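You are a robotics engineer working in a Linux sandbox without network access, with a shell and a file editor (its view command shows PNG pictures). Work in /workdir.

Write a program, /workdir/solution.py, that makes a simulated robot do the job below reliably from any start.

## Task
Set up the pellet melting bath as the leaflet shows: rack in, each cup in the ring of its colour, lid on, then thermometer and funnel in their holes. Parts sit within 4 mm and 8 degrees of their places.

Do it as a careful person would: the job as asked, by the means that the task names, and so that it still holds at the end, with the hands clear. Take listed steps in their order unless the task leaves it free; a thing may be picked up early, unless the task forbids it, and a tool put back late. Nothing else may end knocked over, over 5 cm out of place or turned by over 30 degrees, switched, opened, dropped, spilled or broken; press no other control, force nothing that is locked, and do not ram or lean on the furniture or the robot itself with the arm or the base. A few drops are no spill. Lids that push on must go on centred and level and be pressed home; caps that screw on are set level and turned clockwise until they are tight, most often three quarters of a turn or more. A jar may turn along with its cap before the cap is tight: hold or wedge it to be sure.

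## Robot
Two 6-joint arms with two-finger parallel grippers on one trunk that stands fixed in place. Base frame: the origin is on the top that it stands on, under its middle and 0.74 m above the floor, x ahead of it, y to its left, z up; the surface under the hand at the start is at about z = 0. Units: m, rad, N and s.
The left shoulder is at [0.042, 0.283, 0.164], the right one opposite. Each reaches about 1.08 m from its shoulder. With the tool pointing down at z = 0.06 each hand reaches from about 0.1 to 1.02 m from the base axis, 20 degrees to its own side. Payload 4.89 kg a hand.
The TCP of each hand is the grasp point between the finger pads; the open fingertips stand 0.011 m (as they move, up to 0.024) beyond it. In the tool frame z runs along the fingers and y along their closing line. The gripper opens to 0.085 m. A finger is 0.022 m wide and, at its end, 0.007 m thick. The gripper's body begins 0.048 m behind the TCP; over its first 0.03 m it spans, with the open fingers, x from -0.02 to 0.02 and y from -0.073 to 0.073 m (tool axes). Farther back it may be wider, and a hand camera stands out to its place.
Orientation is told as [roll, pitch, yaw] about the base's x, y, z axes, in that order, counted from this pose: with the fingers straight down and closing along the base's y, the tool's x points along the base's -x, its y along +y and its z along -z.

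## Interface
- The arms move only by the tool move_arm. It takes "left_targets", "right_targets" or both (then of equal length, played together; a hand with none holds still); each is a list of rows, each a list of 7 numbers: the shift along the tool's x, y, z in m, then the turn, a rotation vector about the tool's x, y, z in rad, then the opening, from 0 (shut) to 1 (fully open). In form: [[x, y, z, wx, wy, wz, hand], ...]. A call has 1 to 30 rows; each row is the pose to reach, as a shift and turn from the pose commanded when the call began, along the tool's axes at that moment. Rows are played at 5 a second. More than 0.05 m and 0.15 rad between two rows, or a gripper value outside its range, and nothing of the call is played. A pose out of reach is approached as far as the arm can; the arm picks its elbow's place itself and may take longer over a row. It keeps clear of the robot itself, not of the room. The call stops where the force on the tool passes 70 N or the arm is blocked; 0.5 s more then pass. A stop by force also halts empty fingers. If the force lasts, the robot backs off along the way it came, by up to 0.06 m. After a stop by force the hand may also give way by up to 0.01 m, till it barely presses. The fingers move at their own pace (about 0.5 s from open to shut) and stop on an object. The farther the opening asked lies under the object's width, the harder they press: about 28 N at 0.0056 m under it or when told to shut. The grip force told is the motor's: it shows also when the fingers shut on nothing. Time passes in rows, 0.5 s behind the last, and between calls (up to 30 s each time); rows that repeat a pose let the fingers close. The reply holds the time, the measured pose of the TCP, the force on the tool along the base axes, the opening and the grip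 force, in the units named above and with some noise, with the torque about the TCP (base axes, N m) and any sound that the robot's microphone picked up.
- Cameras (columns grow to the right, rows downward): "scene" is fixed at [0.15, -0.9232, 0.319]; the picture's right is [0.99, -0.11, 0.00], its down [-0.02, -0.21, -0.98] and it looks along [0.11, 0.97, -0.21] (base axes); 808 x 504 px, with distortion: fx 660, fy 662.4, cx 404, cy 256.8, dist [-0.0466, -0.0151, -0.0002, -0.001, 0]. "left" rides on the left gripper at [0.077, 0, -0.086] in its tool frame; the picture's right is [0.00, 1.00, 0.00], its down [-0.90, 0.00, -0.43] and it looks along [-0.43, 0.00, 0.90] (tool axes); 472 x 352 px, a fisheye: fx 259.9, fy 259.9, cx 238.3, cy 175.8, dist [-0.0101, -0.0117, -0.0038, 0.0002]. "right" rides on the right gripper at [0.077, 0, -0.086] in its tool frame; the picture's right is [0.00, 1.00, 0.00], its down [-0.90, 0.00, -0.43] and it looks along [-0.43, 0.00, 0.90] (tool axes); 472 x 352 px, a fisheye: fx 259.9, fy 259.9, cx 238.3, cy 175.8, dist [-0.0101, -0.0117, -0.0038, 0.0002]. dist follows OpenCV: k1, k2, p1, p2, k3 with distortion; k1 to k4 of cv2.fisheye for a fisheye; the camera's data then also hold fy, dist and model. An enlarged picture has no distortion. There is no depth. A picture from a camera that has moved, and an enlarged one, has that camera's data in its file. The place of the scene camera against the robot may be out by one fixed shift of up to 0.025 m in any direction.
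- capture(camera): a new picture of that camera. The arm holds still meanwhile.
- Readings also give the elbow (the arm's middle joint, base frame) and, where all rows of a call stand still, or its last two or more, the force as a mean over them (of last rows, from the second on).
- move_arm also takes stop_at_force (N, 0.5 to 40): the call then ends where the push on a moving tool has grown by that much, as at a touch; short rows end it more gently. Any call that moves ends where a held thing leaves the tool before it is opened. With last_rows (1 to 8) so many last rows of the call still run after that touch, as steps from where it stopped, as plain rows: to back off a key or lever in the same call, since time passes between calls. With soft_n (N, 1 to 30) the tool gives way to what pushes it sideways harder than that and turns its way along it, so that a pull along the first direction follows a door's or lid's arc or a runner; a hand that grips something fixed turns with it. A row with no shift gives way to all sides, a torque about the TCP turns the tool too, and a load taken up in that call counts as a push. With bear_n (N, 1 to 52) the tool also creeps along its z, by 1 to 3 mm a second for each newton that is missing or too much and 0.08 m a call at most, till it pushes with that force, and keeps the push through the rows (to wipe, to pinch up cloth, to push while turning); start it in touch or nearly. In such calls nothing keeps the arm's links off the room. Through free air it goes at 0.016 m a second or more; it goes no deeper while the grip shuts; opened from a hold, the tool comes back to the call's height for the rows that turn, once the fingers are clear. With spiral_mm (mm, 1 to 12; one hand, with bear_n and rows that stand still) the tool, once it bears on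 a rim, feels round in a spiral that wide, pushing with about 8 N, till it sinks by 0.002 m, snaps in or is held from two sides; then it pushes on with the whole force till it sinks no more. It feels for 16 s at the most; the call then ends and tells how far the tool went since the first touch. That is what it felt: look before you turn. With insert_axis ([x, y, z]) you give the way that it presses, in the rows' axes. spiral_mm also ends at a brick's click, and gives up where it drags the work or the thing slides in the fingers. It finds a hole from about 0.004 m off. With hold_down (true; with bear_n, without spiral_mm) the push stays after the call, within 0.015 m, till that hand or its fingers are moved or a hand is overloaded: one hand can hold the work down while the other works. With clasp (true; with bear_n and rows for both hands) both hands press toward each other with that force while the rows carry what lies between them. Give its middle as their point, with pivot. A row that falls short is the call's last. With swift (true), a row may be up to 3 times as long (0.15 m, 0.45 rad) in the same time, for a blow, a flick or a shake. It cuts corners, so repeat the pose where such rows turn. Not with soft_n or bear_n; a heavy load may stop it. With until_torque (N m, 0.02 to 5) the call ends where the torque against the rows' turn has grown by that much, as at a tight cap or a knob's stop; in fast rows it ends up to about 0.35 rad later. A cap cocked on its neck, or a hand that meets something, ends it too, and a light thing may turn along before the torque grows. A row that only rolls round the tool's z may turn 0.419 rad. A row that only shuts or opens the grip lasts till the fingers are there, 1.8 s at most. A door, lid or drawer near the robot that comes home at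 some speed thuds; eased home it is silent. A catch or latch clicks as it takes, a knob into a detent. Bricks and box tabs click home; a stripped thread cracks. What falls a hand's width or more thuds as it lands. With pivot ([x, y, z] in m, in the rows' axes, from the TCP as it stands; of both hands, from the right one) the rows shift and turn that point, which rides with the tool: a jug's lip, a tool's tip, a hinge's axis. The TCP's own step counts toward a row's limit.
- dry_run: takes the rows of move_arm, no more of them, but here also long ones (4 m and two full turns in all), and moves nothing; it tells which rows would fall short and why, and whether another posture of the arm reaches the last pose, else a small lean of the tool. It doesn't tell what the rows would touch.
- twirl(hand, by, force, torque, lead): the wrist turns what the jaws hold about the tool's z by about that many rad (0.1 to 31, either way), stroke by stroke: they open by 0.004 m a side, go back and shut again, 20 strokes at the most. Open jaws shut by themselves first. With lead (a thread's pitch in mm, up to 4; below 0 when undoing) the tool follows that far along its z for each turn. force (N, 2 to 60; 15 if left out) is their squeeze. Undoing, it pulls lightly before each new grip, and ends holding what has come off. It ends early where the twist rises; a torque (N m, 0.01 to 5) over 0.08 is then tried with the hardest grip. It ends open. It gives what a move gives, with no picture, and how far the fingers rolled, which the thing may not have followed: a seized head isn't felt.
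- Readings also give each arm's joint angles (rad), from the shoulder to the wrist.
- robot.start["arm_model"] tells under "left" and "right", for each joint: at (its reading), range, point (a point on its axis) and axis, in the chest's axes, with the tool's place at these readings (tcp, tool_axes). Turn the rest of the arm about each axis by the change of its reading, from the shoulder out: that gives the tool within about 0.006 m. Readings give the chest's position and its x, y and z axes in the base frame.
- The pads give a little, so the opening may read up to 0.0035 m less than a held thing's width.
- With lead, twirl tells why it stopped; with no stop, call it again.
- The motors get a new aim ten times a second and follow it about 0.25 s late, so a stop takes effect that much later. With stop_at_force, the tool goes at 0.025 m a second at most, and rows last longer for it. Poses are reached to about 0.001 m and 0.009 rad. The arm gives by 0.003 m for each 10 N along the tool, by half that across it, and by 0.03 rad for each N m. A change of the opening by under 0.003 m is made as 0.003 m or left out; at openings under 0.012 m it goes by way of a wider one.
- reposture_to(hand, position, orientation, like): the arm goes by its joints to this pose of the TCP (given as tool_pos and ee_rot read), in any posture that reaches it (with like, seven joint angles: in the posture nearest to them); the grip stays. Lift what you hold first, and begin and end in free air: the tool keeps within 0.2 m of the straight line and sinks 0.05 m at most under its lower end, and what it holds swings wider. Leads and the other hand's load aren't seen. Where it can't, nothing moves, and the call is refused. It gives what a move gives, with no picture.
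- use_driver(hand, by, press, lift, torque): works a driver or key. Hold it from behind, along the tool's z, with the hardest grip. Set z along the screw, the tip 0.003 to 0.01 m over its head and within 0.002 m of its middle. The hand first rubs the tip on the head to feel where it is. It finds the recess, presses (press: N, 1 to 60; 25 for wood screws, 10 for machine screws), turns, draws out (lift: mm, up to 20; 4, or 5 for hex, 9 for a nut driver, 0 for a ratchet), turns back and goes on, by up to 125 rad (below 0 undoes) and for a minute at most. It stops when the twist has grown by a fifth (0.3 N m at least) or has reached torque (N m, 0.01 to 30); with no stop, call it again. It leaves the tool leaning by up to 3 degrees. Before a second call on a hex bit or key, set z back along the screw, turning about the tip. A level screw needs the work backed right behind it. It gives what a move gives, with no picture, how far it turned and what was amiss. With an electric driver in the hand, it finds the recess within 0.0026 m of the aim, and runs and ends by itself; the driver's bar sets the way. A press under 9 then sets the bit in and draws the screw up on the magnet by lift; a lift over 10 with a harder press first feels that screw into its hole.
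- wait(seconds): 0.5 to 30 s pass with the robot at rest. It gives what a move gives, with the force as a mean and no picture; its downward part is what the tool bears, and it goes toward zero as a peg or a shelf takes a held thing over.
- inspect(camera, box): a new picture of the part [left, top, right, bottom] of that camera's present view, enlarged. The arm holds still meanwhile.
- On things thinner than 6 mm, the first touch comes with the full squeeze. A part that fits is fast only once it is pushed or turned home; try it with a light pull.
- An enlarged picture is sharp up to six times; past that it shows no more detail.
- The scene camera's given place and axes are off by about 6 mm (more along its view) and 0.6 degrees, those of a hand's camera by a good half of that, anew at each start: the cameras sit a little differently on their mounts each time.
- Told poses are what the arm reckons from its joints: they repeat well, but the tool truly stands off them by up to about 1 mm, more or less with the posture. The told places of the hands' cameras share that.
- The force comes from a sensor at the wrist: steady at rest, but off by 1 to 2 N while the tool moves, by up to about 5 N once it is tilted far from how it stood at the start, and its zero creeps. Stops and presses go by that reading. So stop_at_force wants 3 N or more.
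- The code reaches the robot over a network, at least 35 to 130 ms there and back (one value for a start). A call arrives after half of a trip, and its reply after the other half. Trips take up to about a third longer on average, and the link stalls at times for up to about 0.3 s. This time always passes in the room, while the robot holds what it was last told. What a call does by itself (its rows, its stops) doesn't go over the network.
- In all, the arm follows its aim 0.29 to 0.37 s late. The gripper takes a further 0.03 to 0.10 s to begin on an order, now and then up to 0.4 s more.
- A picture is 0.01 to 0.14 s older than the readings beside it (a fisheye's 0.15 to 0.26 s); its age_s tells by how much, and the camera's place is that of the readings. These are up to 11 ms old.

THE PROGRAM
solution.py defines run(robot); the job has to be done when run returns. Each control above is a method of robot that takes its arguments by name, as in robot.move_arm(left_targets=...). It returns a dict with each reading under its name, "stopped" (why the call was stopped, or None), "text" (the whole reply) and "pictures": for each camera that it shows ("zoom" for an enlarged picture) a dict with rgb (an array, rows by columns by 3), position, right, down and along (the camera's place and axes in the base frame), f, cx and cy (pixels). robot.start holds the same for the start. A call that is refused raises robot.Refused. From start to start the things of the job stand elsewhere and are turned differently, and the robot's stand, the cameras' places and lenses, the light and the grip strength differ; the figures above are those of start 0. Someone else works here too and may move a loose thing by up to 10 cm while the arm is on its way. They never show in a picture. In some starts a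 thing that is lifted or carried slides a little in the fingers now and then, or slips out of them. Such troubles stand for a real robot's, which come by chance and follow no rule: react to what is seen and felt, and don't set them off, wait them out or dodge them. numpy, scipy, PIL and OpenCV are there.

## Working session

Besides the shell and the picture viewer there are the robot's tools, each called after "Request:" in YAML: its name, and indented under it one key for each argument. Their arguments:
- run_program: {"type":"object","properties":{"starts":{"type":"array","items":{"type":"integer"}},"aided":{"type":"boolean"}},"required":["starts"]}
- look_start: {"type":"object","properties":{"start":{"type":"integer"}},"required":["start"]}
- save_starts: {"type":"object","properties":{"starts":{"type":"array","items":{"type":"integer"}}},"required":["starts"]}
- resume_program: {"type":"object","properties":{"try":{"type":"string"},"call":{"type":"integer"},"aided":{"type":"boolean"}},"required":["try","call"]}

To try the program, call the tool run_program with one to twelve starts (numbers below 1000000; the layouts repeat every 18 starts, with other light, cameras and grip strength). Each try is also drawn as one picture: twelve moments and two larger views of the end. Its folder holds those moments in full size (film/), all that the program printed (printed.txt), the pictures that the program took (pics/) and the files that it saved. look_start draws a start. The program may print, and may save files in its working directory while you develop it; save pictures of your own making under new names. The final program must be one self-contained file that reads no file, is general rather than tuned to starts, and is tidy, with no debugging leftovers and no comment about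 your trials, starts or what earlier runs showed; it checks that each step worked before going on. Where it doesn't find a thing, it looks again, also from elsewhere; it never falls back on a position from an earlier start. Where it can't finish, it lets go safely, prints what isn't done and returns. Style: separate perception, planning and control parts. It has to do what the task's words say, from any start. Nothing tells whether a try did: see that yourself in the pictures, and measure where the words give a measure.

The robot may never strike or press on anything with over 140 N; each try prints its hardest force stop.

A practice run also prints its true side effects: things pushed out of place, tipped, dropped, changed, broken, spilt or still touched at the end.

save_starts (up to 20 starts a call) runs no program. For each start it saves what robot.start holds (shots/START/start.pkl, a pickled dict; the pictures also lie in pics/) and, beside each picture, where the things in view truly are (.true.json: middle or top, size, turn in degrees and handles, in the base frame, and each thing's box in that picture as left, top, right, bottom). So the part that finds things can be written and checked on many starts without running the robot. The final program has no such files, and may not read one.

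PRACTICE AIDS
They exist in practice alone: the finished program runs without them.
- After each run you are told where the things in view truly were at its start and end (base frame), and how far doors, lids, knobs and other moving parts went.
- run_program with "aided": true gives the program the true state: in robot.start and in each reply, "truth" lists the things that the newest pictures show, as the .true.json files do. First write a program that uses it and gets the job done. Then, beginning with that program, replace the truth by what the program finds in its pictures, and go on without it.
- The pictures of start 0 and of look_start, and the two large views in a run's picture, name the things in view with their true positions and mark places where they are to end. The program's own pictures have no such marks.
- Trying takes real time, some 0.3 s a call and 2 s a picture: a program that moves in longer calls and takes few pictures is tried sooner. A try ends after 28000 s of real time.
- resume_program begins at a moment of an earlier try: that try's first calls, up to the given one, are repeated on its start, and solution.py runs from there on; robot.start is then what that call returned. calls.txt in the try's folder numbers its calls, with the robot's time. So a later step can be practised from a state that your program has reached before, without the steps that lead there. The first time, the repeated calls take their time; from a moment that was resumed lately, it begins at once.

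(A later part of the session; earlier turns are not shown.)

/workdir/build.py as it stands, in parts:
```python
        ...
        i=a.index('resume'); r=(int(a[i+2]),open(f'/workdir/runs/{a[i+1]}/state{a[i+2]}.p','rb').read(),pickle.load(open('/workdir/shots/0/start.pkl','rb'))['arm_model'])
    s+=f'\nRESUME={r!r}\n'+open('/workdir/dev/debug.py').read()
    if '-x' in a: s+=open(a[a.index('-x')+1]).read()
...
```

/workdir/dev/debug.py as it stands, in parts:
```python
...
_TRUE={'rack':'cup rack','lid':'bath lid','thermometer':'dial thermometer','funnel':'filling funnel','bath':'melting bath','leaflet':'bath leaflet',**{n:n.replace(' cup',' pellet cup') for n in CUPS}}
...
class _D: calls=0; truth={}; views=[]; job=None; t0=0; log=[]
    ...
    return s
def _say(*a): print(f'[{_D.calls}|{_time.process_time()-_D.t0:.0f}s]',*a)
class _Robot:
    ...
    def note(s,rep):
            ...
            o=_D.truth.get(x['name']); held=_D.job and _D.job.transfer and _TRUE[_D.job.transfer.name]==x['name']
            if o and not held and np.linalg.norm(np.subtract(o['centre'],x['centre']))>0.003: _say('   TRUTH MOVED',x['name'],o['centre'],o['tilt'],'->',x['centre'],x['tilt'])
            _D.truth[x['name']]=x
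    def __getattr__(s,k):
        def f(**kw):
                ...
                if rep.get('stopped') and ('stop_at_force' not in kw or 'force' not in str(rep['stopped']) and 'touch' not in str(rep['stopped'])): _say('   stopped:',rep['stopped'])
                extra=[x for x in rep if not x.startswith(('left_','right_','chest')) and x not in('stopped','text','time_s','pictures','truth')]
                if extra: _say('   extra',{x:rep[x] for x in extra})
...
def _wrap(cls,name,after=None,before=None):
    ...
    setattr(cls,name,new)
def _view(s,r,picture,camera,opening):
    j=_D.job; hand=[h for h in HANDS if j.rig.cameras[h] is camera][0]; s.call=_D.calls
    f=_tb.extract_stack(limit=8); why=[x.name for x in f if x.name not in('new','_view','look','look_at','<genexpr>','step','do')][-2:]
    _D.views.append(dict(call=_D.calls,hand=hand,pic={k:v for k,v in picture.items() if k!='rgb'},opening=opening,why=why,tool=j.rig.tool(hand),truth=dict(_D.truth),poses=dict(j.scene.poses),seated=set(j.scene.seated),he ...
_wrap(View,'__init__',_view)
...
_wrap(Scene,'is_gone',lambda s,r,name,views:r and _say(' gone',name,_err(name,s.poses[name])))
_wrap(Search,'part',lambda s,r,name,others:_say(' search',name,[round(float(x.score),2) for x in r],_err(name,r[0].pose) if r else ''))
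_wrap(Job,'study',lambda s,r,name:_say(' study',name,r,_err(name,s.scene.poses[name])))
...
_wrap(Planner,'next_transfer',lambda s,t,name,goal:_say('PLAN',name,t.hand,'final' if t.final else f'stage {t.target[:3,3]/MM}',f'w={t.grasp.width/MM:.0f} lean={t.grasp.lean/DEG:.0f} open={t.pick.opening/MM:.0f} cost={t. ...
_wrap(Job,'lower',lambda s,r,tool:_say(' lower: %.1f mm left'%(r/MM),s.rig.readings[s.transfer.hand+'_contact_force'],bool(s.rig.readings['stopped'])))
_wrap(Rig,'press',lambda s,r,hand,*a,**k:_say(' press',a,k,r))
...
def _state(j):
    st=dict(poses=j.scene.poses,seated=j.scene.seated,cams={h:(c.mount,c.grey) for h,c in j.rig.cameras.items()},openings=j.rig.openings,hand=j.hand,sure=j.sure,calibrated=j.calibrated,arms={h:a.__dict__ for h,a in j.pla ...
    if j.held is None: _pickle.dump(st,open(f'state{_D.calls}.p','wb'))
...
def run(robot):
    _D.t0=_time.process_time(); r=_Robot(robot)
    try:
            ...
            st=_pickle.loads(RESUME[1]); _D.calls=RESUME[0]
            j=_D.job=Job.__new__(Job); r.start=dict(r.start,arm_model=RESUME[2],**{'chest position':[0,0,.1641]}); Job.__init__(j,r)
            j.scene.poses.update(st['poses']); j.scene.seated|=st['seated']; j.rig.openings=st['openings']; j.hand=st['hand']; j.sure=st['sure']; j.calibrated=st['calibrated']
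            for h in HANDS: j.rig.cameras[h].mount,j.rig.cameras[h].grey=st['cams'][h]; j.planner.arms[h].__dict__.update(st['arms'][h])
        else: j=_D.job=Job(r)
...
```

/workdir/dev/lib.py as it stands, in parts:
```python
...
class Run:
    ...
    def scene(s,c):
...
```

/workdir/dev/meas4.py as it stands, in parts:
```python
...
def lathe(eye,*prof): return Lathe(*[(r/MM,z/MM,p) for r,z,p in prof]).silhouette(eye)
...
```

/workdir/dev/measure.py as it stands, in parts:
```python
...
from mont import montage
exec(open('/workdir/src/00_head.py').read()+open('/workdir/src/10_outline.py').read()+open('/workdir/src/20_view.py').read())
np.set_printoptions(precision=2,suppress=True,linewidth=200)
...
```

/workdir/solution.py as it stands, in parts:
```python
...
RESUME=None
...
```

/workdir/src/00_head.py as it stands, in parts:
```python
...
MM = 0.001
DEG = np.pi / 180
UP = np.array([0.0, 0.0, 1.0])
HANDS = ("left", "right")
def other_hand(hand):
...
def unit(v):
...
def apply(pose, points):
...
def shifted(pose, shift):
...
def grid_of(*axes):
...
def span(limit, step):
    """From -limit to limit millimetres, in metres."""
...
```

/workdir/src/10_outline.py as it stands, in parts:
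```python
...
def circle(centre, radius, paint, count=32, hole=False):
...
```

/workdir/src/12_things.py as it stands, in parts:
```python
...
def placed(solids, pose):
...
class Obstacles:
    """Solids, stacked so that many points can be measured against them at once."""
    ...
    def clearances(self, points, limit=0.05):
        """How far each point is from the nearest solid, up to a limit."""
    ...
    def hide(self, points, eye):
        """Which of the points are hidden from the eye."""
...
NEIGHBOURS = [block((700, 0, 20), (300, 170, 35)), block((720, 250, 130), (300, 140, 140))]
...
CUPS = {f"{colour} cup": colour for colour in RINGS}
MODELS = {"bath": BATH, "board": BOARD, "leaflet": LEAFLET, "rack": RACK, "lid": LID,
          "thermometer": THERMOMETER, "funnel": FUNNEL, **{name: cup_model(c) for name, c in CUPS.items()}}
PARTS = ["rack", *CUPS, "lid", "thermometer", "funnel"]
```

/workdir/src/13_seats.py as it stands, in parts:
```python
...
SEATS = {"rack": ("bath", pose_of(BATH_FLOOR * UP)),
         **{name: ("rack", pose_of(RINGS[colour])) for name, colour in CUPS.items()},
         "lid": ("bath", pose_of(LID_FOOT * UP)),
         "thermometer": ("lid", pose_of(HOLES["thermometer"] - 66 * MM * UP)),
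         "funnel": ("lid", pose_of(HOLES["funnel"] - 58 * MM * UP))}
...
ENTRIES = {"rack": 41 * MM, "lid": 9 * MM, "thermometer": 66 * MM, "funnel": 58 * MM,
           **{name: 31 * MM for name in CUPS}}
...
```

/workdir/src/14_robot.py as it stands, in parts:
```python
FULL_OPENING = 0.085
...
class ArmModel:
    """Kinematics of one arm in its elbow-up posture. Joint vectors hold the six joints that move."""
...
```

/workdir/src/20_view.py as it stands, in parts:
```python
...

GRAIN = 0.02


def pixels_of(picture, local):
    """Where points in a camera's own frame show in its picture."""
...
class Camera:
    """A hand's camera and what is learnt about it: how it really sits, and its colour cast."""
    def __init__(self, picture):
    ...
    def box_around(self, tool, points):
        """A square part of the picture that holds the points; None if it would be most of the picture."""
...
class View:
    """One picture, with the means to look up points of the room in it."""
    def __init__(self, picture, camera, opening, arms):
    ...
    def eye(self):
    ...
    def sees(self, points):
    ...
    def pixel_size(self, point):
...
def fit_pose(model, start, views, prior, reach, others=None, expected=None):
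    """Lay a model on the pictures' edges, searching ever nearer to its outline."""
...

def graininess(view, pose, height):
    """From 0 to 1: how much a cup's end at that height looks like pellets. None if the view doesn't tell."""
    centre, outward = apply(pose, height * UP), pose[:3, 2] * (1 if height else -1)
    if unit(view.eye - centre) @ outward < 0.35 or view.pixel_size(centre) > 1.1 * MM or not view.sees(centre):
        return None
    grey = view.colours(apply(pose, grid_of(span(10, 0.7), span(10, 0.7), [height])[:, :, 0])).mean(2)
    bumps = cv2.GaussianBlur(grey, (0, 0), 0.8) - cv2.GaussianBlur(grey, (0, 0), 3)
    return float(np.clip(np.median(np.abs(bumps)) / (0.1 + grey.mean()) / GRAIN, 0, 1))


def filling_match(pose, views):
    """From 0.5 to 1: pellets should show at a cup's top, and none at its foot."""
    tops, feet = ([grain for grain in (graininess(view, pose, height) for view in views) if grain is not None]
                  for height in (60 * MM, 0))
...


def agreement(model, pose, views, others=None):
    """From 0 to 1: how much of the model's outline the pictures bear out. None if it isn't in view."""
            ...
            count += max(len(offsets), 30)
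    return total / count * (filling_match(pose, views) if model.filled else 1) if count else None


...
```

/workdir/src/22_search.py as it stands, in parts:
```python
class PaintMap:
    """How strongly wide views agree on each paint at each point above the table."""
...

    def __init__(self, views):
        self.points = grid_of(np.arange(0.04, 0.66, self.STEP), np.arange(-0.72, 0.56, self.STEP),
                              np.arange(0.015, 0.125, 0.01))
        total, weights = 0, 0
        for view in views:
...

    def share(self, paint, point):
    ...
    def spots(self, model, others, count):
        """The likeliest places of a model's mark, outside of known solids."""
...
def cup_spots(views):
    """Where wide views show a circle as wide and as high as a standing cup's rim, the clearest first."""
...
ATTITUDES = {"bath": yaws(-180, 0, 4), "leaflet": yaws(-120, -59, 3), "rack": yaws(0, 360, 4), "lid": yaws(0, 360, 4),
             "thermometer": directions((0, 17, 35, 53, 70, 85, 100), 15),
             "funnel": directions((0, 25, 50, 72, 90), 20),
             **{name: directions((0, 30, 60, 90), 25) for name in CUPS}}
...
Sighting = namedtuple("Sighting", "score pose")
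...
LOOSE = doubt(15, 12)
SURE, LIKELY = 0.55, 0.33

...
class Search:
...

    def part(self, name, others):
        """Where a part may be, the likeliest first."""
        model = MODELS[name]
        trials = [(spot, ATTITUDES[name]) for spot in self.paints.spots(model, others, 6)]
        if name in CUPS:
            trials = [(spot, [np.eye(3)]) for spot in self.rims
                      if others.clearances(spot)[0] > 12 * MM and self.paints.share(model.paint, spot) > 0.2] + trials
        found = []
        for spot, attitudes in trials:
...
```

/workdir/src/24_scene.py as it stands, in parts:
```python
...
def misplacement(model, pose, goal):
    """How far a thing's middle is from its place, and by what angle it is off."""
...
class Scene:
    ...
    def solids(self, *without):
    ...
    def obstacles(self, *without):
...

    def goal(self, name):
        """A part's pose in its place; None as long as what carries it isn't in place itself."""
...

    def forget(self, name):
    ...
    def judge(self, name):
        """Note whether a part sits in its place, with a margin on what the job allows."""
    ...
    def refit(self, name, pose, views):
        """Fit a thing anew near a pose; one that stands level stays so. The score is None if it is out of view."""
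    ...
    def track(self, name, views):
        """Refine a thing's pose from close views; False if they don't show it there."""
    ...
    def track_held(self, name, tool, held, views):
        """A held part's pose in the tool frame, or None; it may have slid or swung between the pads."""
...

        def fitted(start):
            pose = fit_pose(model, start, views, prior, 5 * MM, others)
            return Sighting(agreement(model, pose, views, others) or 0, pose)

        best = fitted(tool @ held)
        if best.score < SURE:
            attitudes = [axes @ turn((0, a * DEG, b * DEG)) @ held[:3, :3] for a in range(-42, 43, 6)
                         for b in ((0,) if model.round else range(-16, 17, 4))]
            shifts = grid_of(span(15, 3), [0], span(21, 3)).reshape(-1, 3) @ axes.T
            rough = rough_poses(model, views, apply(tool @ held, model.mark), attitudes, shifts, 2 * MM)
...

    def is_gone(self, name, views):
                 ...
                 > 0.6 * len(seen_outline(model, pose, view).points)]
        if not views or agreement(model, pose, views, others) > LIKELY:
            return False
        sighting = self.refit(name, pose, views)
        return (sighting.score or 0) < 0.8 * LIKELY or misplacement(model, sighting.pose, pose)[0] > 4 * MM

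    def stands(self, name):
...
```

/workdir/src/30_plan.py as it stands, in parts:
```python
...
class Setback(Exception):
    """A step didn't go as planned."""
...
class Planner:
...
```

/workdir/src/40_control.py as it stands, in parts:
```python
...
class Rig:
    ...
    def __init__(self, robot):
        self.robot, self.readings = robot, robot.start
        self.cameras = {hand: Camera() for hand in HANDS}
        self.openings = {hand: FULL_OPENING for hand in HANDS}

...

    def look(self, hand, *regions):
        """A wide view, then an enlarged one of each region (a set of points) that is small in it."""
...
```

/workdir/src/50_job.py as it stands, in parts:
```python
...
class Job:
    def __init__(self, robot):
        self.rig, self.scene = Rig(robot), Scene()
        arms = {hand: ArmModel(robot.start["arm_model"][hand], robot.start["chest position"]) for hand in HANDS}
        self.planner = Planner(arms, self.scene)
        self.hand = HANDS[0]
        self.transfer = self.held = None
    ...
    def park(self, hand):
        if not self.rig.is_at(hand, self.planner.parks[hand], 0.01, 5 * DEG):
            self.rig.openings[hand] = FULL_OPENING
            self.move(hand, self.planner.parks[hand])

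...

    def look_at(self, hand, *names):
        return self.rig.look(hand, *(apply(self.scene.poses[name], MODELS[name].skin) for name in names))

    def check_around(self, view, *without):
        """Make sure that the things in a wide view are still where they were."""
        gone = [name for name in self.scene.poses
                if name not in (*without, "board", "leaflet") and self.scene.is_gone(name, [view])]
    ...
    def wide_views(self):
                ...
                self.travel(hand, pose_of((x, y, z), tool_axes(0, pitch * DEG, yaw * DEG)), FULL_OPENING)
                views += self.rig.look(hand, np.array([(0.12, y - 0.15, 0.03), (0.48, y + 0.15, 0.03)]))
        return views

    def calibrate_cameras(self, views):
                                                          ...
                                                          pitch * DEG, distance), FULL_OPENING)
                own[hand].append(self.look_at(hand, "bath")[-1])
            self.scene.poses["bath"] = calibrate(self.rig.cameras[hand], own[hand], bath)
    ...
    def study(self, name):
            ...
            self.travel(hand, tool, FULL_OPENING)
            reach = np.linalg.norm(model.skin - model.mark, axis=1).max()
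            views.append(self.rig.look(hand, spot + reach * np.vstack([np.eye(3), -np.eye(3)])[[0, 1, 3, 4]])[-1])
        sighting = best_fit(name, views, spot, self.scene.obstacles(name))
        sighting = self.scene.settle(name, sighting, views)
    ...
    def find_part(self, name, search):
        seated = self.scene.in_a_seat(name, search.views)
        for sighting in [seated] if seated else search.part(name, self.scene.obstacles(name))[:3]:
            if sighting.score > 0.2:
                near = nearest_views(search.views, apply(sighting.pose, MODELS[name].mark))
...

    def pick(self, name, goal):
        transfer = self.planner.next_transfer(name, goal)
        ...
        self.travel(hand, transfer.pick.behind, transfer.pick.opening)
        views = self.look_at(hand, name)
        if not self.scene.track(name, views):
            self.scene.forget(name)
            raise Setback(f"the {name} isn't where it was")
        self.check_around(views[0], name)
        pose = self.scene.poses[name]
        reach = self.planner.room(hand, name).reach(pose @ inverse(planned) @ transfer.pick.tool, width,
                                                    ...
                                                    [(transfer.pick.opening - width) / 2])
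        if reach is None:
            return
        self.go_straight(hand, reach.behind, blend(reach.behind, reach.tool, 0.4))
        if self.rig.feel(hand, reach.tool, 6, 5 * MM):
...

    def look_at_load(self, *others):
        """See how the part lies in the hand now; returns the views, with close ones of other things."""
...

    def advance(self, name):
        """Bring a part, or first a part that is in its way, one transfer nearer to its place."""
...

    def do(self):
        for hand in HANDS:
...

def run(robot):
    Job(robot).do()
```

```bash
cd /workdir && cat > dev/sub.py <<'E'
def sub(p,*pairs):
    s=open(p).read()
    for a,b in zip(pairs[::2],pairs[1::2]):
        assert a in s,(p,a)
        s=s.replace(a,b)
    open(p,'w').write(s)
def between(p,a,b,new):
    s=open(p).read(); i=s.index(a); j=s.index(b,i+1) if b else len(s)
    open(p,'w').write(s[:i]+new+s[j:])
E
python - <<'E'
exec(open('dev/sub.py').read())
sub('src/20_view.py','GRAIN = 0.02\n\n\n','','/ GRAIN, 0, 1)','/ 0.04, 0, 1)',
'def graininess(view, pose, height):','def graininess(view, pose, height, others):',
'''    if unit(view.eye - centre) @ outward < 0.35 or view.pixel_size(centre) > 1.1 * MM or not view.sees(centre):
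''','''    if (unit(view.eye - centre) @ outward < 0.4 or view.pixel_size(centre) > 1.1 * MM or not view.sees(centre)
            or any(obstacles.hide(centre[None], view.eye)[0] for obstacles in (others, view.arms) if obstacles)):
''','def filling_match(pose, views):','def filling_match(pose, views, others):','graininess(view, pose, height) for','graininess(view, pose, height, others) for','filling_match(pose, views) if','filling_match(pose, views, others) if')
sub('src/22_search.py','''    def __init__(self, views):
        self.views, self.paints, self.rims = views, PaintMap(views), cup_spots(views)
''','''    def __init__(self, views):
        self.views, self.paints = views, PaintMap([view for view in views if view.fisheye])
        self.rims = cup_spots(views)
''',
'''    def part(self, name, others):
        """Where a part may be, the likeliest first."""
        model = MODELS[name]
        trials = [(spot, ATTITUDES[name]) for spot in self.paints.spots(model, others, 6)]
        if name in CUPS:
            trials = [(spot, [np.eye(3)]) for spot in self.rims
                      if others.clearances(spot)[0] > 12 * MM and self.paints.share(model.paint, spot) > 0.2] + trials
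''','''    def part(self, name, others, taken):
        """Where a part may be outside of the space that is taken, the likeliest first."""
        model = MODELS[name]
        trials = [(spot, ATTITUDES[name]) for spot in self.paints.spots(model, taken, 6)]
        if name in CUPS:
            paint = model.lathe.paints[0]
            trials = [(spot, [np.eye(3)]) for spot in self.rims
                      if taken.clearances(spot)[0] > 12 * MM and self.paints.share(paint, spot) > 0.2][:6] + trials
''','SURE, LIKELY = 0.55, 0.33','SURE, LIKELY = 0.58, 0.38')
sub('src/24_scene.py','''        def fitted(start):
            pose = fit_pose(model, start, views, prior, 5 * MM, others)
            return Sighting(agreement(model, pose, views, others) or 0, pose)
''','''        def fitted(start):
            pose = fit_pose(model, start, views, prior, 5 * MM, others)
            shift, angle = misplacement(model, pose, tool @ held)
            return Sighting((agreement(model, pose, views, others) or 0) - 5 * shift - 0.2 * angle, pose)
''','''        if best.score < SURE:
            attitudes''','''        if best.score < 0.7:
            attitudes''','grid_of(span(15, 3), [0], span(21, 3))','grid_of(span(9, 3), [0], span(15, 3))',
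'''        if not views or agreement(model, pose, views, others) > LIKELY:
            return False
        sighting = self.refit(name, pose, views)
        return (sighting.score or 0) < 0.8 * LIKELY or misplacement(model, sighting.pose, pose)[0] > 4 * MM
''','''        if not views or agreement(model, pose, views, others) > 0.45:
            return False
        sighting = self.refit(name, pose, views)
        return (sighting.score or 0) < 0.28 or misplacement(model, sighting.pose, pose)[0] > 5 * MM
''',
'''    def goal(self, name):''','''    def taken(self, name, with_neighbours):
        """The space in which a part need not be looked for."""
        tall = [solid._replace(half=solid.half + 0.2 * UP) for solid in placed(NEIGHBOURS, self.poses["board"])]
        return Obstacles(self.solids(name) + (tall if with_neighbours else []))

    def goal(self, name):''')
sub('src/40_control.py','''        self.cameras = {hand: Camera() for hand in HANDS}
''','''        self.arms = {hand: ArmModel(robot.start["arm_model"][hand], robot.start["chest position"]) for hand in HANDS}
        self.cameras = {hand: Camera(robot.start["pictures"][hand]) for hand in HANDS}
''')
between('src/40_control.py','    def look(self',None,'''    def view(self, hand, picture):
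        arms = [solid for side in HANDS for solid in self.arms[side].solids(self.joints(side), side != hand)]
        return View(picture, self.cameras[hand], self.width(hand), Obstacles(arms))

    def wide(self, hand):
        return self.view(hand, self.robot.capture(camera=hand)["pictures"][hand])

    def close(self, hand, points):
        """An enlarged view of some points; a wide one if they fill most of it."""
        box = self.cameras[hand].box_around(self.tool(hand), points)
        return self.view(hand, self.robot.inspect(camera=hand, box=box)["pictures"]["zoom"]) if box else self.wide(hand)
''')
J='src/50_job.py'
sub(J,'''        arms = {hand: ArmModel(robot.start["arm_model"][hand], robot.start["chest position"]) for hand in HANDS}
        self.planner = Planner(arms, self.scene)
''','''        self.planner = Planner(self.rig.arms, self.scene)
''',
'''            self.rig.openings[hand] = FULL_OPENING
            self.move(''','''            self.move(''',
'''    def look_at(self, hand, *names):
        return self.rig.look(hand, *(apply(self.scene.poses[name], MODELS[name].skin) for name in names))

    def check_around(self, view, *without):
        """Make sure that the things in a wide view are still where they were."""
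''','''    def look_at(self, hand, name):
        return self.rig.close(hand, apply(self.scene.poses[name], MODELS[name].skin))

    def check_around(self, view, *without):
        """Make sure that the things in a wide view are still where they were."""
''',
'''                views += self.rig.look(hand, np.array([(0.12, y - 0.15, 0.03), (0.48, y + 0.15, 0.03)]))
''','''                views += [self.rig.wide(hand),
                          self.rig.close(hand, np.array([(0.12, y - 0.15, 0.03), (0.48, y + 0.15, 0.03)]))]
''','self.look_at(hand, "bath")[-1]','self.look_at(hand, "bath")',
'''            reach = np.linalg.norm(model.skin - model.mark, axis=1).max()
            views.append(self.rig.look(hand, spot + reach * np.vstack([np.eye(3), -np.eye(3)])[[0, 1, 3, 4]])[-1])
''','''            reach = np.linalg.norm(model.skin - model.mark, axis=1).max()
            views.append(self.rig.close(hand, circle(spot, reach, "plain").points))
''',
'''        for sighting in [seated] if seated else search.part(name, self.scene.obstacles(name))[:3]:
''','''        taken = self.scene.taken(name, self.failed_searches % 3 < 2)
        for sighting in [seated] if seated else search.part(name, self.scene.obstacles(name), taken)[:3]:
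''',
'''        views = self.look_at(hand, name)
        if not self.scene.track(name, views):
            self.scene.forget(name)
            raise Setback(f"the {name} isn't where it was")
        self.check_around(views[0], name)
''','''        self.confirm(hand, name)
''',
'''    def pick(self''','''    def confirm(self, hand, name):
        """Refine a part's pose from where the hand is, and see that nothing near it has moved."""
        close = self.look_at(hand, name)
        if not self.scene.track(name, [close]):
            self.scene.forget(name)
            raise Setback(f"the {name} isn't where it should be")
        self.scene.judge(name)
        self.check_around(close if close.fisheye else self.rig.wide(hand), name)

    def pick(self''',
'''        if reach is None:
            return
''','''        if reach is None or name in self.scene.seated:
            return
''')
between(J,'    def look_at_load(','    def advance(','''    def look_at_load(self):
        """See how the part lies in the hand now; returns the view, and whether it was made out there."""
        name, hand = self.transfer.name, self.transfer.hand
        if not self.rig.holds(hand, self.transfer.grasp.width):
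            raise Setback(f"the {name} has left the hand")
        tool = self.rig.tool(hand)
        self.scene.poses[name] = tool @ self.held
        view = self.look_at(hand, name)
        held = self.scene.track_held(name, tool, self.held, [view])
        if held is not None:
            self.held, self.scene.poses[name] = held, tool @ held
        return view, held is not None

    def sight_seat(self):
        """Measure the held part and what is to carry it, with the one camera."""
        name, support = self.transfer.name, SEATS[self.transfer.name][0]
        view, seen = self.look_at_load()
        if not seen:
            raise Setback(f"the {name} can't be made out in the hand")
        if not self.scene.track(support, [view] if view.fisheye else [view, self.look_at(self.hand, support)]):
            raise Setback(f"the {support} isn't where it was")

    def line_up(self, target, height):
        """Bring the held part to a height straight above a target, looking again after each correction."""
        for _ in range(4):
            reach = self.planner.placing(self.transfer, target, self.held)
            entry, tool = shifted(reach.tool, height * UP), self.rig.tool(self.hand)
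            if self.rig.is_at(self.hand, entry, 0.7 * MM, 0.6 * DEG):
                break
            self.go_straight(self.hand, shifted(entry, max(0.0, (tool - entry)[2, 3]) * UP), entry)
            self.look_at_load()
        return reach

    def lower(self, tool, beyond):
        """Lower the held part until it touches; returns how far above its target it is then."""
        now = self.rig.tool(self.hand)
        self.rig.feel(self.hand, shifted(now, ((tool - now)[2, 3] - beyond) * UP), 6, 2.5 * MM)
        if not self.rig.holds(self.hand, self.transfer.grasp.width):
            raise Setback(f"the {self.transfer.name} has left the hand")
        return (self.rig.tool(self.hand) - tool)[2, 3]

    def release(self, reach, target):
        """Let go, draw back and see where the part has come to rest."""
        name, hand = self.transfer.name, self.transfer.hand
        self.rig.set_opening(hand, reach.opening)
        self.held, self.scene.poses[name] = None, target
        self.go_straight(hand, shifted(self.rig.tool(hand), (reach.behind - reach.tool)[:3, 3]), step=0.02)
        self.rig.set_opening(hand, FULL_OPENING)
        self.confirm(hand, name)

    def seat(self):
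        """Put the held part in its place."""
        name, hand = self.transfer.name, self.transfer.hand
        lookout = self.planner.placing(self.transfer, self.scene.goal(name), self.held).above
        if not MODELS[name].round:
            lookout = shifted(lookout, 0.02 * UP - 0.045 * lookout[:3, 0])
        for _ in range(3):
            self.travel(hand, lookout)
            self.sight_seat()
            reach = self.line_up(self.scene.goal(name), ENTRIES[name] + 8 * MM)
            height = self.lower(reach.tool, 5 * MM)
            if height > 6 * MM:
                self.rig.press(hand, 10, 3, spiral_mm=4)
                height = self.lower(reach.tool, 5 * MM)
            if height < 6 * MM:
                return self.release(reach, self.scene.goal(name))
            self.go_straight(hand, shifted(self.rig.tool(hand), (reach.above - self.rig.tool(hand))[2, 3] * UP))
        raise Setback(f"the {name} doesn't go in")

    def put_down(self, target):
        """Put the held part down at a free place."""
        name, hand = self.transfer.name, self.transfer.hand
        self.travel(hand, self.planner.placing(self.transfer, target, self.held).above)
        self.look_at_load()
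        reach = self.line_up(target, 15 * MM)
        self.lower(reach.tool, 15 * MM)
        self.release(reach, target)

''')
between(J,'    def do(self)','def run(','''    def let_go(self):
        """Lower a part that is still in the hand onto what is under it, and open."""
        tool = self.rig.tool(self.hand)
        self.rig.feel(self.hand, shifted(tool, (0.02 - tool[2, 3]) * UP), 5, 3 * MM)
        self.rig.set_opening(self.hand, self.rig.width(self.hand) + 12 * MM)
        self.held = None
        self.back_off()

    def do(self):
        for hand in HANDS:
            tool = self.rig.tool(hand)
            self.go_straight(hand, shifted(tool, max(0.0, 0.42 - tool[2, 3]) * UP), step=0.04)
        for _ in range(MOST_STEPS):
            try:
                if not self.step():
                    break
            except Setback as setback:
                print(f"Setback: {setback}")
                self.sure = False
                self.back_off()
        if self.held is not None:
            self.let_go()
        for hand in (self.hand, other_hand(self.hand)):
            self.park(hand)
        waiting = [name for name in PARTS if name not in self.scene.seated]
        print(f"Not in place: {', '.join(waiting)}" if waiting else "The bath is set up.")


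''')
D='dev/debug.py'
sub(D,"if o and not held and","if o and x['name'] in _TRUE.values() and not held and","if not x.startswith(('left_','right_','chest'))","if not x.startswith(('left','right','chest'))",
"def _view(s,r,picture,camera,opening):","def _view(s,r,picture,camera,opening,arms):","opening=opening,why","opening=opening,arms=list(zip(arms.poses,arms.halves,arms.corners,arms.walls)),why","'look','look_at',","'view','wide','close','look_at',",
"lambda s,r,name,others:_say(' search',name,[round(float(x.score),2) for x in r]","lambda s,r,name,*a:_say(' search',name,[round(float(x.score),2) for x in r[:4]]",
"_wrap(Job,'lower',lambda s,r,tool:","_wrap(Job,'lower',lambda s,r,*a:",
"cams={h:(c.mount,c.grey) for h,c in j.rig.cameras.items()},openings","cams={h:(c.mount,c.grey,{k:v for k,v in c.lens.items() if k!='rgb'}) for h,c in j.rig.cameras.items()},openings",
"arm_model=RESUME[2],","arm_model=RESUME[2],pictures={h:dict(st['cams'][h][2],rgb=np.zeros((352,472,3))) for h in HANDS},","j.rig.cameras[h].grey=st['cams'][h];","j.rig.cameras[h].grey=st['cams'][h][:2];",
"def _say(*a): print(f'[{_D.calls}|{_time.process_time()-_D.t0:.0f}s]',*a)","_LOG=open('log.txt','w')\ndef _say(*a): _print(f'[{_D.calls}|{_time.process_time()-_D.t0:.0f}|{_time.time()-_D.w0:.0f}]',*a,file=_LOG,flush=True)\n_print=print\ndef print(*a): _say(*a); _print(*a)",
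"_D.t0=_time.process_time();","_D.t0=_time.process_time(); _D.w0=_time.time(); _say(_time.ctime());")
E
python build.py -s 14
```

```text
1979 lines
```

Request:
run_program:
  starts: [0,10,11,7]
  aided: true

```text
start 0: the program ran to its end; ended at 526 s after 253 calls; force stops 0; side effects: none; picture: runs/010_start0/film.png
truly, at the start (base frame, m): cup rack middle [0.377, 0.183, 0.039], turned 81.0 degrees; white pellet cup middle [0.248, -0.119, 0.039], turned -87.0 degrees; brown pellet cup middle [0.212, -0.03, 0.039], turned -112.0 degrees; yellow pellet cup middle [0.212, -0.411, 0.039], turned -97.0 degrees; black pellet cup middle [0.205, -0.247, 0.039], turned 36.0 degrees; bath lid middle [0.346, -0.35, 0.042], turned -90.0 degrees; dial thermometer middle [0.25, 0.227, 0.015], turned 4.0 degrees; filling funnel middle [0.238, 0.1, 0.068], turned -90.0 degrees; bath leaflet middle [0.587, -0.149, 0.133], turned -84.0 degrees; melting bath middle [0.346, -0.105, 0.033], turned -90.0 degrees; bath board middle [0.31, -0.105, 0.04], turned -90.0 degrees
truly, at the end (base frame, m): cup rack middle [0.346, -0.105, 0.05], turned -90.0 degrees; bath lid middle [0.346, -0.104, 0.083], turned -90.0 degrees; dial thermometer middle [0.346, -0.028, 0.076], turned 146.0 degrees; filling funnel middle [0.238, 0.1, 0.068], turned -90.0 degrees; red-jointed horn segment middle [0.413, -0.531, 0.026], turned -109.0 degrees; bath leaflet middle [0.587, -0.149, 0.133], turned -84.0 degrees; red-jointed horn segment middle [0.324, -0.569, 0.027], turned -62.0 degrees
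Setback: something has moved: white cup
Setback: the white cup can't be put down as it is held
Not in place: funnel

start 10: the program ran to its end; ended at 418 s after 224 calls; force stops 0; side effects: none; picture: runs/010_start10/film.png
truly, at the start (base frame, m): cup rack middle [0.358, 0.206, 0.039], turned -107.0 degrees; white pellet cup middle [0.235, -0.34, 0.039], turned -90.0 degrees; brown pellet cup middle [0.237, -0.038, 0.039], turned 136.0 degrees; yellow pellet cup middle [0.235, -0.265, 0.039], turned -90.0 degrees; black pellet cup middle [0.235, -0.16, 0.039], turned -74.0 degrees; bath lid middle [0.346, -0.35, 0.042], turned -90.0 degrees; dial thermometer middle [0.205, 0.171, 0.047], turned 155.0 degrees; filling funnel middle [0.238, 0.1, 0.068], turned -90.0 degrees; bath leaflet middle [0.582, -0.099, 0.133], turned -93.0 degrees; melting bath middle [0.346, -0.105, 0.033], turned -90.0 degrees; bath board middle [0.31, -0.105, 0.04], turned -90.0 degrees; red-jointed horn segment middle [0.413, -0.531, 0.026], turned -109.0 degrees
truly, at the end (base frame, m): cup rack middle [0.346, -0.105, 0.05], turned -90.0 degrees; white pellet cup middle [0.319, -0.069, 0.046], turned -105.0 degrees; brown pellet cup middle [0.318, -0.142, 0.046], turned 121.0 degrees; yellow pellet cup middle [0.372, -0.069, 0.046], turned -111.0 degrees; black pellet cup middle [0.373, -0.141, 0.046], turned -89.0 degrees; bath lid middle [0.346, -0.35, 0.042], turned -90.0 degrees; dial thermometer middle [0.205, 0.171, 0.047], turned 155.0 degrees; filling funnel middle [0.238, 0.1, 0.068], turned -90.0 degrees; red-jointed horn segment middle [0.413, -0.531, 0.026], turned -109.0 degrees; red-jointed horn segment middle [0.324, -0.569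, 0.027], turned -62.0 degrees
Setback: the yellow cup can't be put down as it is held
Setback: the fingers missed the yellow cup
Setback: the yellow cup can't be put down as it is held
Not in place: lid, thermometer, funnel

start 11: the program ran to its end; ended at 436 s after 231 calls; force stops 0; side effects: none; picture: runs/010_start11/film.png
truly, at the start (base frame, m): cup rack middle [0.35, 0.23, 0.043], turned -90.0 degrees; white pellet cup middle [0.237, 0.018, 0.039], turned 27.0 degrees; brown pellet cup middle [0.246, 0.139, 0.039], turned -107.0 degrees; yellow pellet cup middle [0.201, -0.081, 0.039], turned 91.0 degrees; black pellet cup middle [0.206, -0.313, 0.039], turned -40.0 degrees; bath lid middle [0.346, -0.25, 0.042], turned -90.0 degrees; dial thermometer middle [0.437, 0.241, 0.03], turned 151.0 degrees; filling funnel middle [0.238, 0.2, 0.068], turned -90.0 degrees; bath leaflet middle [0.556, -0.075, 0.133], turned -83.0 degrees; melting bath middle [0.346, -0.005, 0.033], turned -90.0 degrees; red-jointed horn segment middle [0.413, -0.431, 0.026], turned -109.0 degrees; bath board middle [0.31, -0.005, 0.04], turned -90.0 degrees; red-jointed horn segment middle [0.324, -0.469, 0.027], turned -62.0 degrees; red-jointed horn segment middle [0.415, -0.52, 0.027], turned -81.0 degrees
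truly, at the end (base frame, m): cup rack middle [0.347, -0.005, 0.05], turned -90.0 degrees; white pellet cup middle [0.32, 0.032, 0.046], turned 24.0 degrees; brown pellet cup middle [0.246, 0.139, 0.039], turned -107.0 degrees; yellow pellet cup middle [0.373, 0.03, 0.046], turned 160.0 degrees; black pellet cup middle [0.373, -0.041, 0.047], turned -56.0 degrees; bath lid middle [0.346, -0.25, 0.042], turned -90.0 degrees; dial thermometer middle [0.476, 0.396, 0.011], turned -2.0 degrees; filling funnel middle [0.238, 0.2, 0.068], turned -90.0 degrees; red-jointed horn segment middle [0.413, -0.431, 0.026], turned -109.0 degrees; red-jointed horn segment middle [0.324, -0.469, 0.027], turned -62.0 degrees; red-jointed horn segment middle [0.415, -0.52, 0.027], turned -81.0 degrees; red-jointed horn tip middle [0.333, -0.567, 0.036], turned -125.0 degrees; red-jointed horn segment middle [0.245, -0.496, 0.026], turned -104.0 degrees
Setback: the yellow cup can't be put down as it is held
Setback: the yellow cup isn't where it should be
Setback: the white cup can't be put down as it is held
Not in place: brown cup, lid, thermometer, funnel

start 7: the program ran to its end; ended at 588 s after 297 calls; force stops 0; side effects: none; picture: runs/010_start7/film.png
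truly, at the start (base frame, m): cup rack middle [0.379, 0.019, 0.043], turned -54.0 degrees; white pellet cup middle [0.215, -0.389, 0.039], turned -36.0 degrees; brown pellet cup middle [0.215, -0.085, 0.039], turned -168.0 degrees; yellow pellet cup middle [0.219, -0.194, 0.039], turned -62.0 degrees; black pellet cup middle [0.159, -0.279, 0.019], turned 90.0 degrees; bath lid middle [0.346, -0.45, 0.042], turned -90.0 degrees; dial thermometer middle [0.2, 0.137, 0.015], turned 135.0 degrees; filling funnel middle [0.238, 0.0, 0.068], turned -90.0 degrees; bath leaflet middle [0.591, -0.21, 0.133], turned -90.0 degrees; melting bath middle [0.346, -0.205, 0.033], turned -90.0 degrees; bath board middle [0.31, -0.205, 0.04], turned -90.0 degrees; red-jointed horn segment middle [0.413, -0.631, 0.026], turned -109.0 degrees; red-jointed horn segment middle [0.324, -0.669, 0.027], turned -62.0 degrees
truly, at the end (base frame, m): bath lid middle [0.345, -0.205, 0.083], turned -90.0 degrees; dial thermometer middle [0.345, -0.131, 0.076], turned -64.0 degrees; filling funnel middle [0.345, -0.281, 0.082], turned -135.0 degrees; bath leaflet middle [0.591, -0.21, 0.133], turned -90.0 degrees; melting bath middle [0.346, -0.205, 0.033], turned -90.0 degrees
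Setback: the black cup can't be put down as it is held
The bath is set up.
```

```bash
cd /workdir; ls; ls runs | tail -20; wc -l src/*.py dev/*.py; for r in runs/010_*; do echo $r; ls -la --time-style=full-iso $r | head -20; done
```

```text
build.py
dev
pics
runs
shots
solution.py
src
start0
002_start14
004_start4
005_start4
006_start3
007_start11
007_start7
008_start21
009_start4
010_start0
010_start10
010_start11
010_start7
   118 src/00_head.py
   113 src/10_outline.py
   166 src/12_things.py
    25 src/13_seats.py
   126 src/14_robot.py
   302 src/20_view.py
   166 src/22_search.py
   172 src/24_scene.py
   255 src/30_plan.py
    91 src/40_control.py
   355 src/50_job.py
    47 dev/ba.py
    56 dev/base.py
    86 dev/debug.py
    19 dev/kin0.py
    37 dev/lib.py
    29 dev/meas2.py
    20 dev/meas3.py
    34 dev/meas4.py
    17 dev/meas5.py
     6 dev/meas6.py
    61 dev/measure.py
    13 dev/mont.py
    10 dev/pk.py
    35 dev/plan_test.py
    24 dev/plan_why.py
    25 dev/score.py
     8 dev/show.py
     9 dev/sub.py
    29 dev/t1.py
    12 dev/tab.py
  2466 total
runs/010_start0
total 2424
drwxr-xr-x  4 agent agent    4096 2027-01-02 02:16:52.058416411 +0000 .
drwxr-xr-x 14 agent agent    4096 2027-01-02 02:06:56.322391284 +0000 ..
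-rw-r--r--  1 agent agent    5064 1970-01-01 00:00:00.000000000 +0000 calls.txt
drwxr-xr-x  2 agent agent    4096 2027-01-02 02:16:52.034416410 +0000 film
-rw-r--r--  1 agent agent 1473900 1970-01-01 00:00:00.000000000 +0000 film.png
-rw-r--r--  1 agent agent    9479 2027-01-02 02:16:37.971473340 +0000 log.txt
-rw-r--r--  1 agent agent   19876 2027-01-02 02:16:37.999094090 +0000 moves.txt
drwxr-xr-x  2 agent agent   12288 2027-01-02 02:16:34.713870880 +0000 pics
-rw-r--r--  1 agent agent     116 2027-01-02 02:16:37.971473340 +0000 printed.txt
-rw-r--r--  1 agent agent   99545 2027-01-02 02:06:56.227126174 +0000 solution.py
-rw-r--r--  1 agent agent    3838 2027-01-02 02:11:37.678766644 +0000 state117.p
-rw-r--r--  1 agent agent    3838 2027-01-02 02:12:24.524017900 +0000 state139.p
-rw-r--r--  1 agent agent    3838 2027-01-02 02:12:45.738647324 +0000 state153.p
-rw-r--r--  1 agent agent    3840 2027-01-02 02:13:24.136152828 +0000 state171.p
-rw-r--r--  1 agent agent    3842 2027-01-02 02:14:08.534546894 +0000 state190.p
-rw-r--r--  1 agent agent    1958 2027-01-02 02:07:00.062035567 +0000 state2.p
-rw-r--r--  1 agent agent    3844 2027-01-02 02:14:43.320660895 +0000 state207.p
-rw-r--r--  1 agent agent    3844 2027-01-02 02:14:52.778411380 +0000 state211.p
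-rw-r--r--  1 agent agent    3844 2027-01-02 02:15:36.249347033 +0000 state231.p
runs/010_start10
total 2532
drwxr-xr-x  4 agent agent    4096 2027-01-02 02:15:03.690411841 +0000 .
drwxr-xr-x 14 agent agent    4096 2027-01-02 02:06:56.322391284 +0000 ..
-rw-r--r--  1 agent agent    4458 1970-01-01 00:00:00.000000000 +0000 calls.txt
drwxr-xr-x  2 agent agent    4096 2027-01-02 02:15:03.614411837 +0000 film
-rw-r--r--  1 agent agent 1637792 1970-01-01 00:00:00.000000000 +0000 film.png
-rw-r--r--  1 agent agent    7985 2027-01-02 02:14:44.959640328 +0000 log.txt
-rw-r--r--  1 agent agent   16642 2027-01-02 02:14:44.995010473 +0000 moves.txt
drwxr-xr-x  2 agent agent   12288 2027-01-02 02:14:42.438843185 +0000 pics
-rw-r--r--  1 agent agent     194 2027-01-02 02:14:44.959640328 +0000 printed.txt
-rw-r--r--  1 agent agent   99545 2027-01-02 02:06:55.291204955 +0000 solution.py
-rw-r--r--  1 agent agent    3834 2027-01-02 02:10:56.652156119 +0000 state113.p
-rw-r--r--  1 agent agent    3834 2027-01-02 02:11:40.241925817 +0000 state134.p
-rw-r--r--  1 agent agent    3834 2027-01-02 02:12:00.981566321 +0000 state148.p
-rw-r--r--  1 agent agent    3836 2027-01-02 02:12:40.026405781 +0000 state166.p
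-rw-r--r--  1 agent agent    3838 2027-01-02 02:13:22.211509371 +0000 state185.p
-rw-r--r--  1 agent agent    1958 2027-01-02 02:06:59.320797007 +0000 state2.p
-rw-r--r--  1 agent agent    3840 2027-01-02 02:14:07.347632285 +0000 state205.p
-rw-r--r--  1 agent agent    3830 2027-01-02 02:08:38.390750397 +0000 state40.p
-rw-r--r--  1 agent agent    3834 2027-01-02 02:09:18.679954634 +0000 state57.p
runs/010_start11
total 2572
drwxr-xr-x  4 agent agent    4096 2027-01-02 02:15:55.494414026 +0000 .
drwxr-xr-x 14 agent agent    4096 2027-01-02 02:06:56.322391284 +0000 ..
-rw-r--r--  1 agent agent    4607 1970-01-01 00:00:00.000000000 +0000 calls.txt
drwxr-xr-x  2 agent agent    4096 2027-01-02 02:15:55.406414022 +0000 film
-rw-r--r--  1 agent agent 1646840 1970-01-01 00:00:00.000000000 +0000 film.png
-rw-r--r--  1 agent agent    8961 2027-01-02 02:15:42.316022952 +0000 log.txt
-rw-r--r--  1 agent agent   17394 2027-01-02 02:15:42.348010175 +0000 moves.txt
drwxr-xr-x  2 agent agent   12288 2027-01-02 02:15:39.648647474 +0000 pics
-rw-r--r--  1 agent agent     210 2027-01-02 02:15:42.316022952 +0000 printed.txt
-rw-r--r--  1 agent agent   99545 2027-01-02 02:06:56.329019337 +0000 solution.py
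-rw-r--r--  1 agent agent    3834 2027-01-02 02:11:09.998401984 +0000 state107.p
-rw-r--r--  1 agent agent    3661 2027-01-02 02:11:17.528640091 +0000 state110.p
-rw-r--r--  1 agent agent    3834 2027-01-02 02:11:37.442336175 +0000 state124.p
-rw-r--r--  1 agent agent    3836 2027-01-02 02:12:23.282301162 +0000 state143.p
-rw-r--r--  1 agent agent    3838 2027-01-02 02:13:49.907538311 +0000 state170.p
-rw-r--r--  1 agent agent    3838 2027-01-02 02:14:33.249875872 +0000 state192.p
-rw-r--r--  1 agent agent    1958 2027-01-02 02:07:00.547824195 +0000 state2.p
-rw-r--r--  1 agent agent    3838 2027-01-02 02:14:51.959622354 +0000 state206.p
-rw-r--r--  1 agent agent    3830 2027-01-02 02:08:43.466145507 +0000 state36.p
runs/010_start7
total 2540
drwxr-xr-x  4 agent agent    4096 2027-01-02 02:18:42.922421087 +0000 .
drwxr-xr-x 14 agent agent    4096 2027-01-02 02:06:56.322391284 +0000 ..
-rw-r--r--  1 agent agent    5973 1970-01-01 00:00:00.000000000 +0000 calls.txt
drwxr-xr-x  2 agent agent    4096 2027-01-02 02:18:42.890421086 +0000 film
-rw-r--r--  1 agent agent 1467984 1970-01-01 00:00:00.000000000 +0000 film.png
-rw-r--r--  1 agent agent   11914 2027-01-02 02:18:26.616468839 +0000 log.txt
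-rw-r--r--  1 agent agent   23850 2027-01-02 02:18:26.648793282 +0000 moves.txt
drwxr-xr-x  2 agent agent   12288 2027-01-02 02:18:24.173387331 +0000 pics
-rw-r--r--  1 agent agent      75 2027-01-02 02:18:26.616468839 +0000 printed.txt
-rw-r--r--  1 agent agent   99545 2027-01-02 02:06:56.224947383 +0000 solution.py
-rw-r--r--  1 agent agent    3836 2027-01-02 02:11:10.226201748 +0000 state107.p
-rw-r--r--  1 agent agent    3836 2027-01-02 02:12:13.859783183 +0000 state131.p
-rw-r--r--  1 agent agent    3836 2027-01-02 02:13:18.639300476 +0000 state157.p
-rw-r--r--  1 agent agent    3836 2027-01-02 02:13:37.737419286 +0000 state170.p
-rw-r--r--  1 agent agent    3838 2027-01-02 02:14:26.370922462 +0000 state193.p
-rw-r--r--  1 agent agent    1958 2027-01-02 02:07:00.314391453 +0000 state2.p
-rw-r--r--  1 agent agent    3840 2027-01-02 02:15:25.318917195 +0000 state219.p
-rw-r--r--  1 agent agent    3842 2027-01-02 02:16:04.225669263 +0000 state237.p
-rw-r--r--  1 agent agent    3844 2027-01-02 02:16:39.801554959 +0000 state256.p
```

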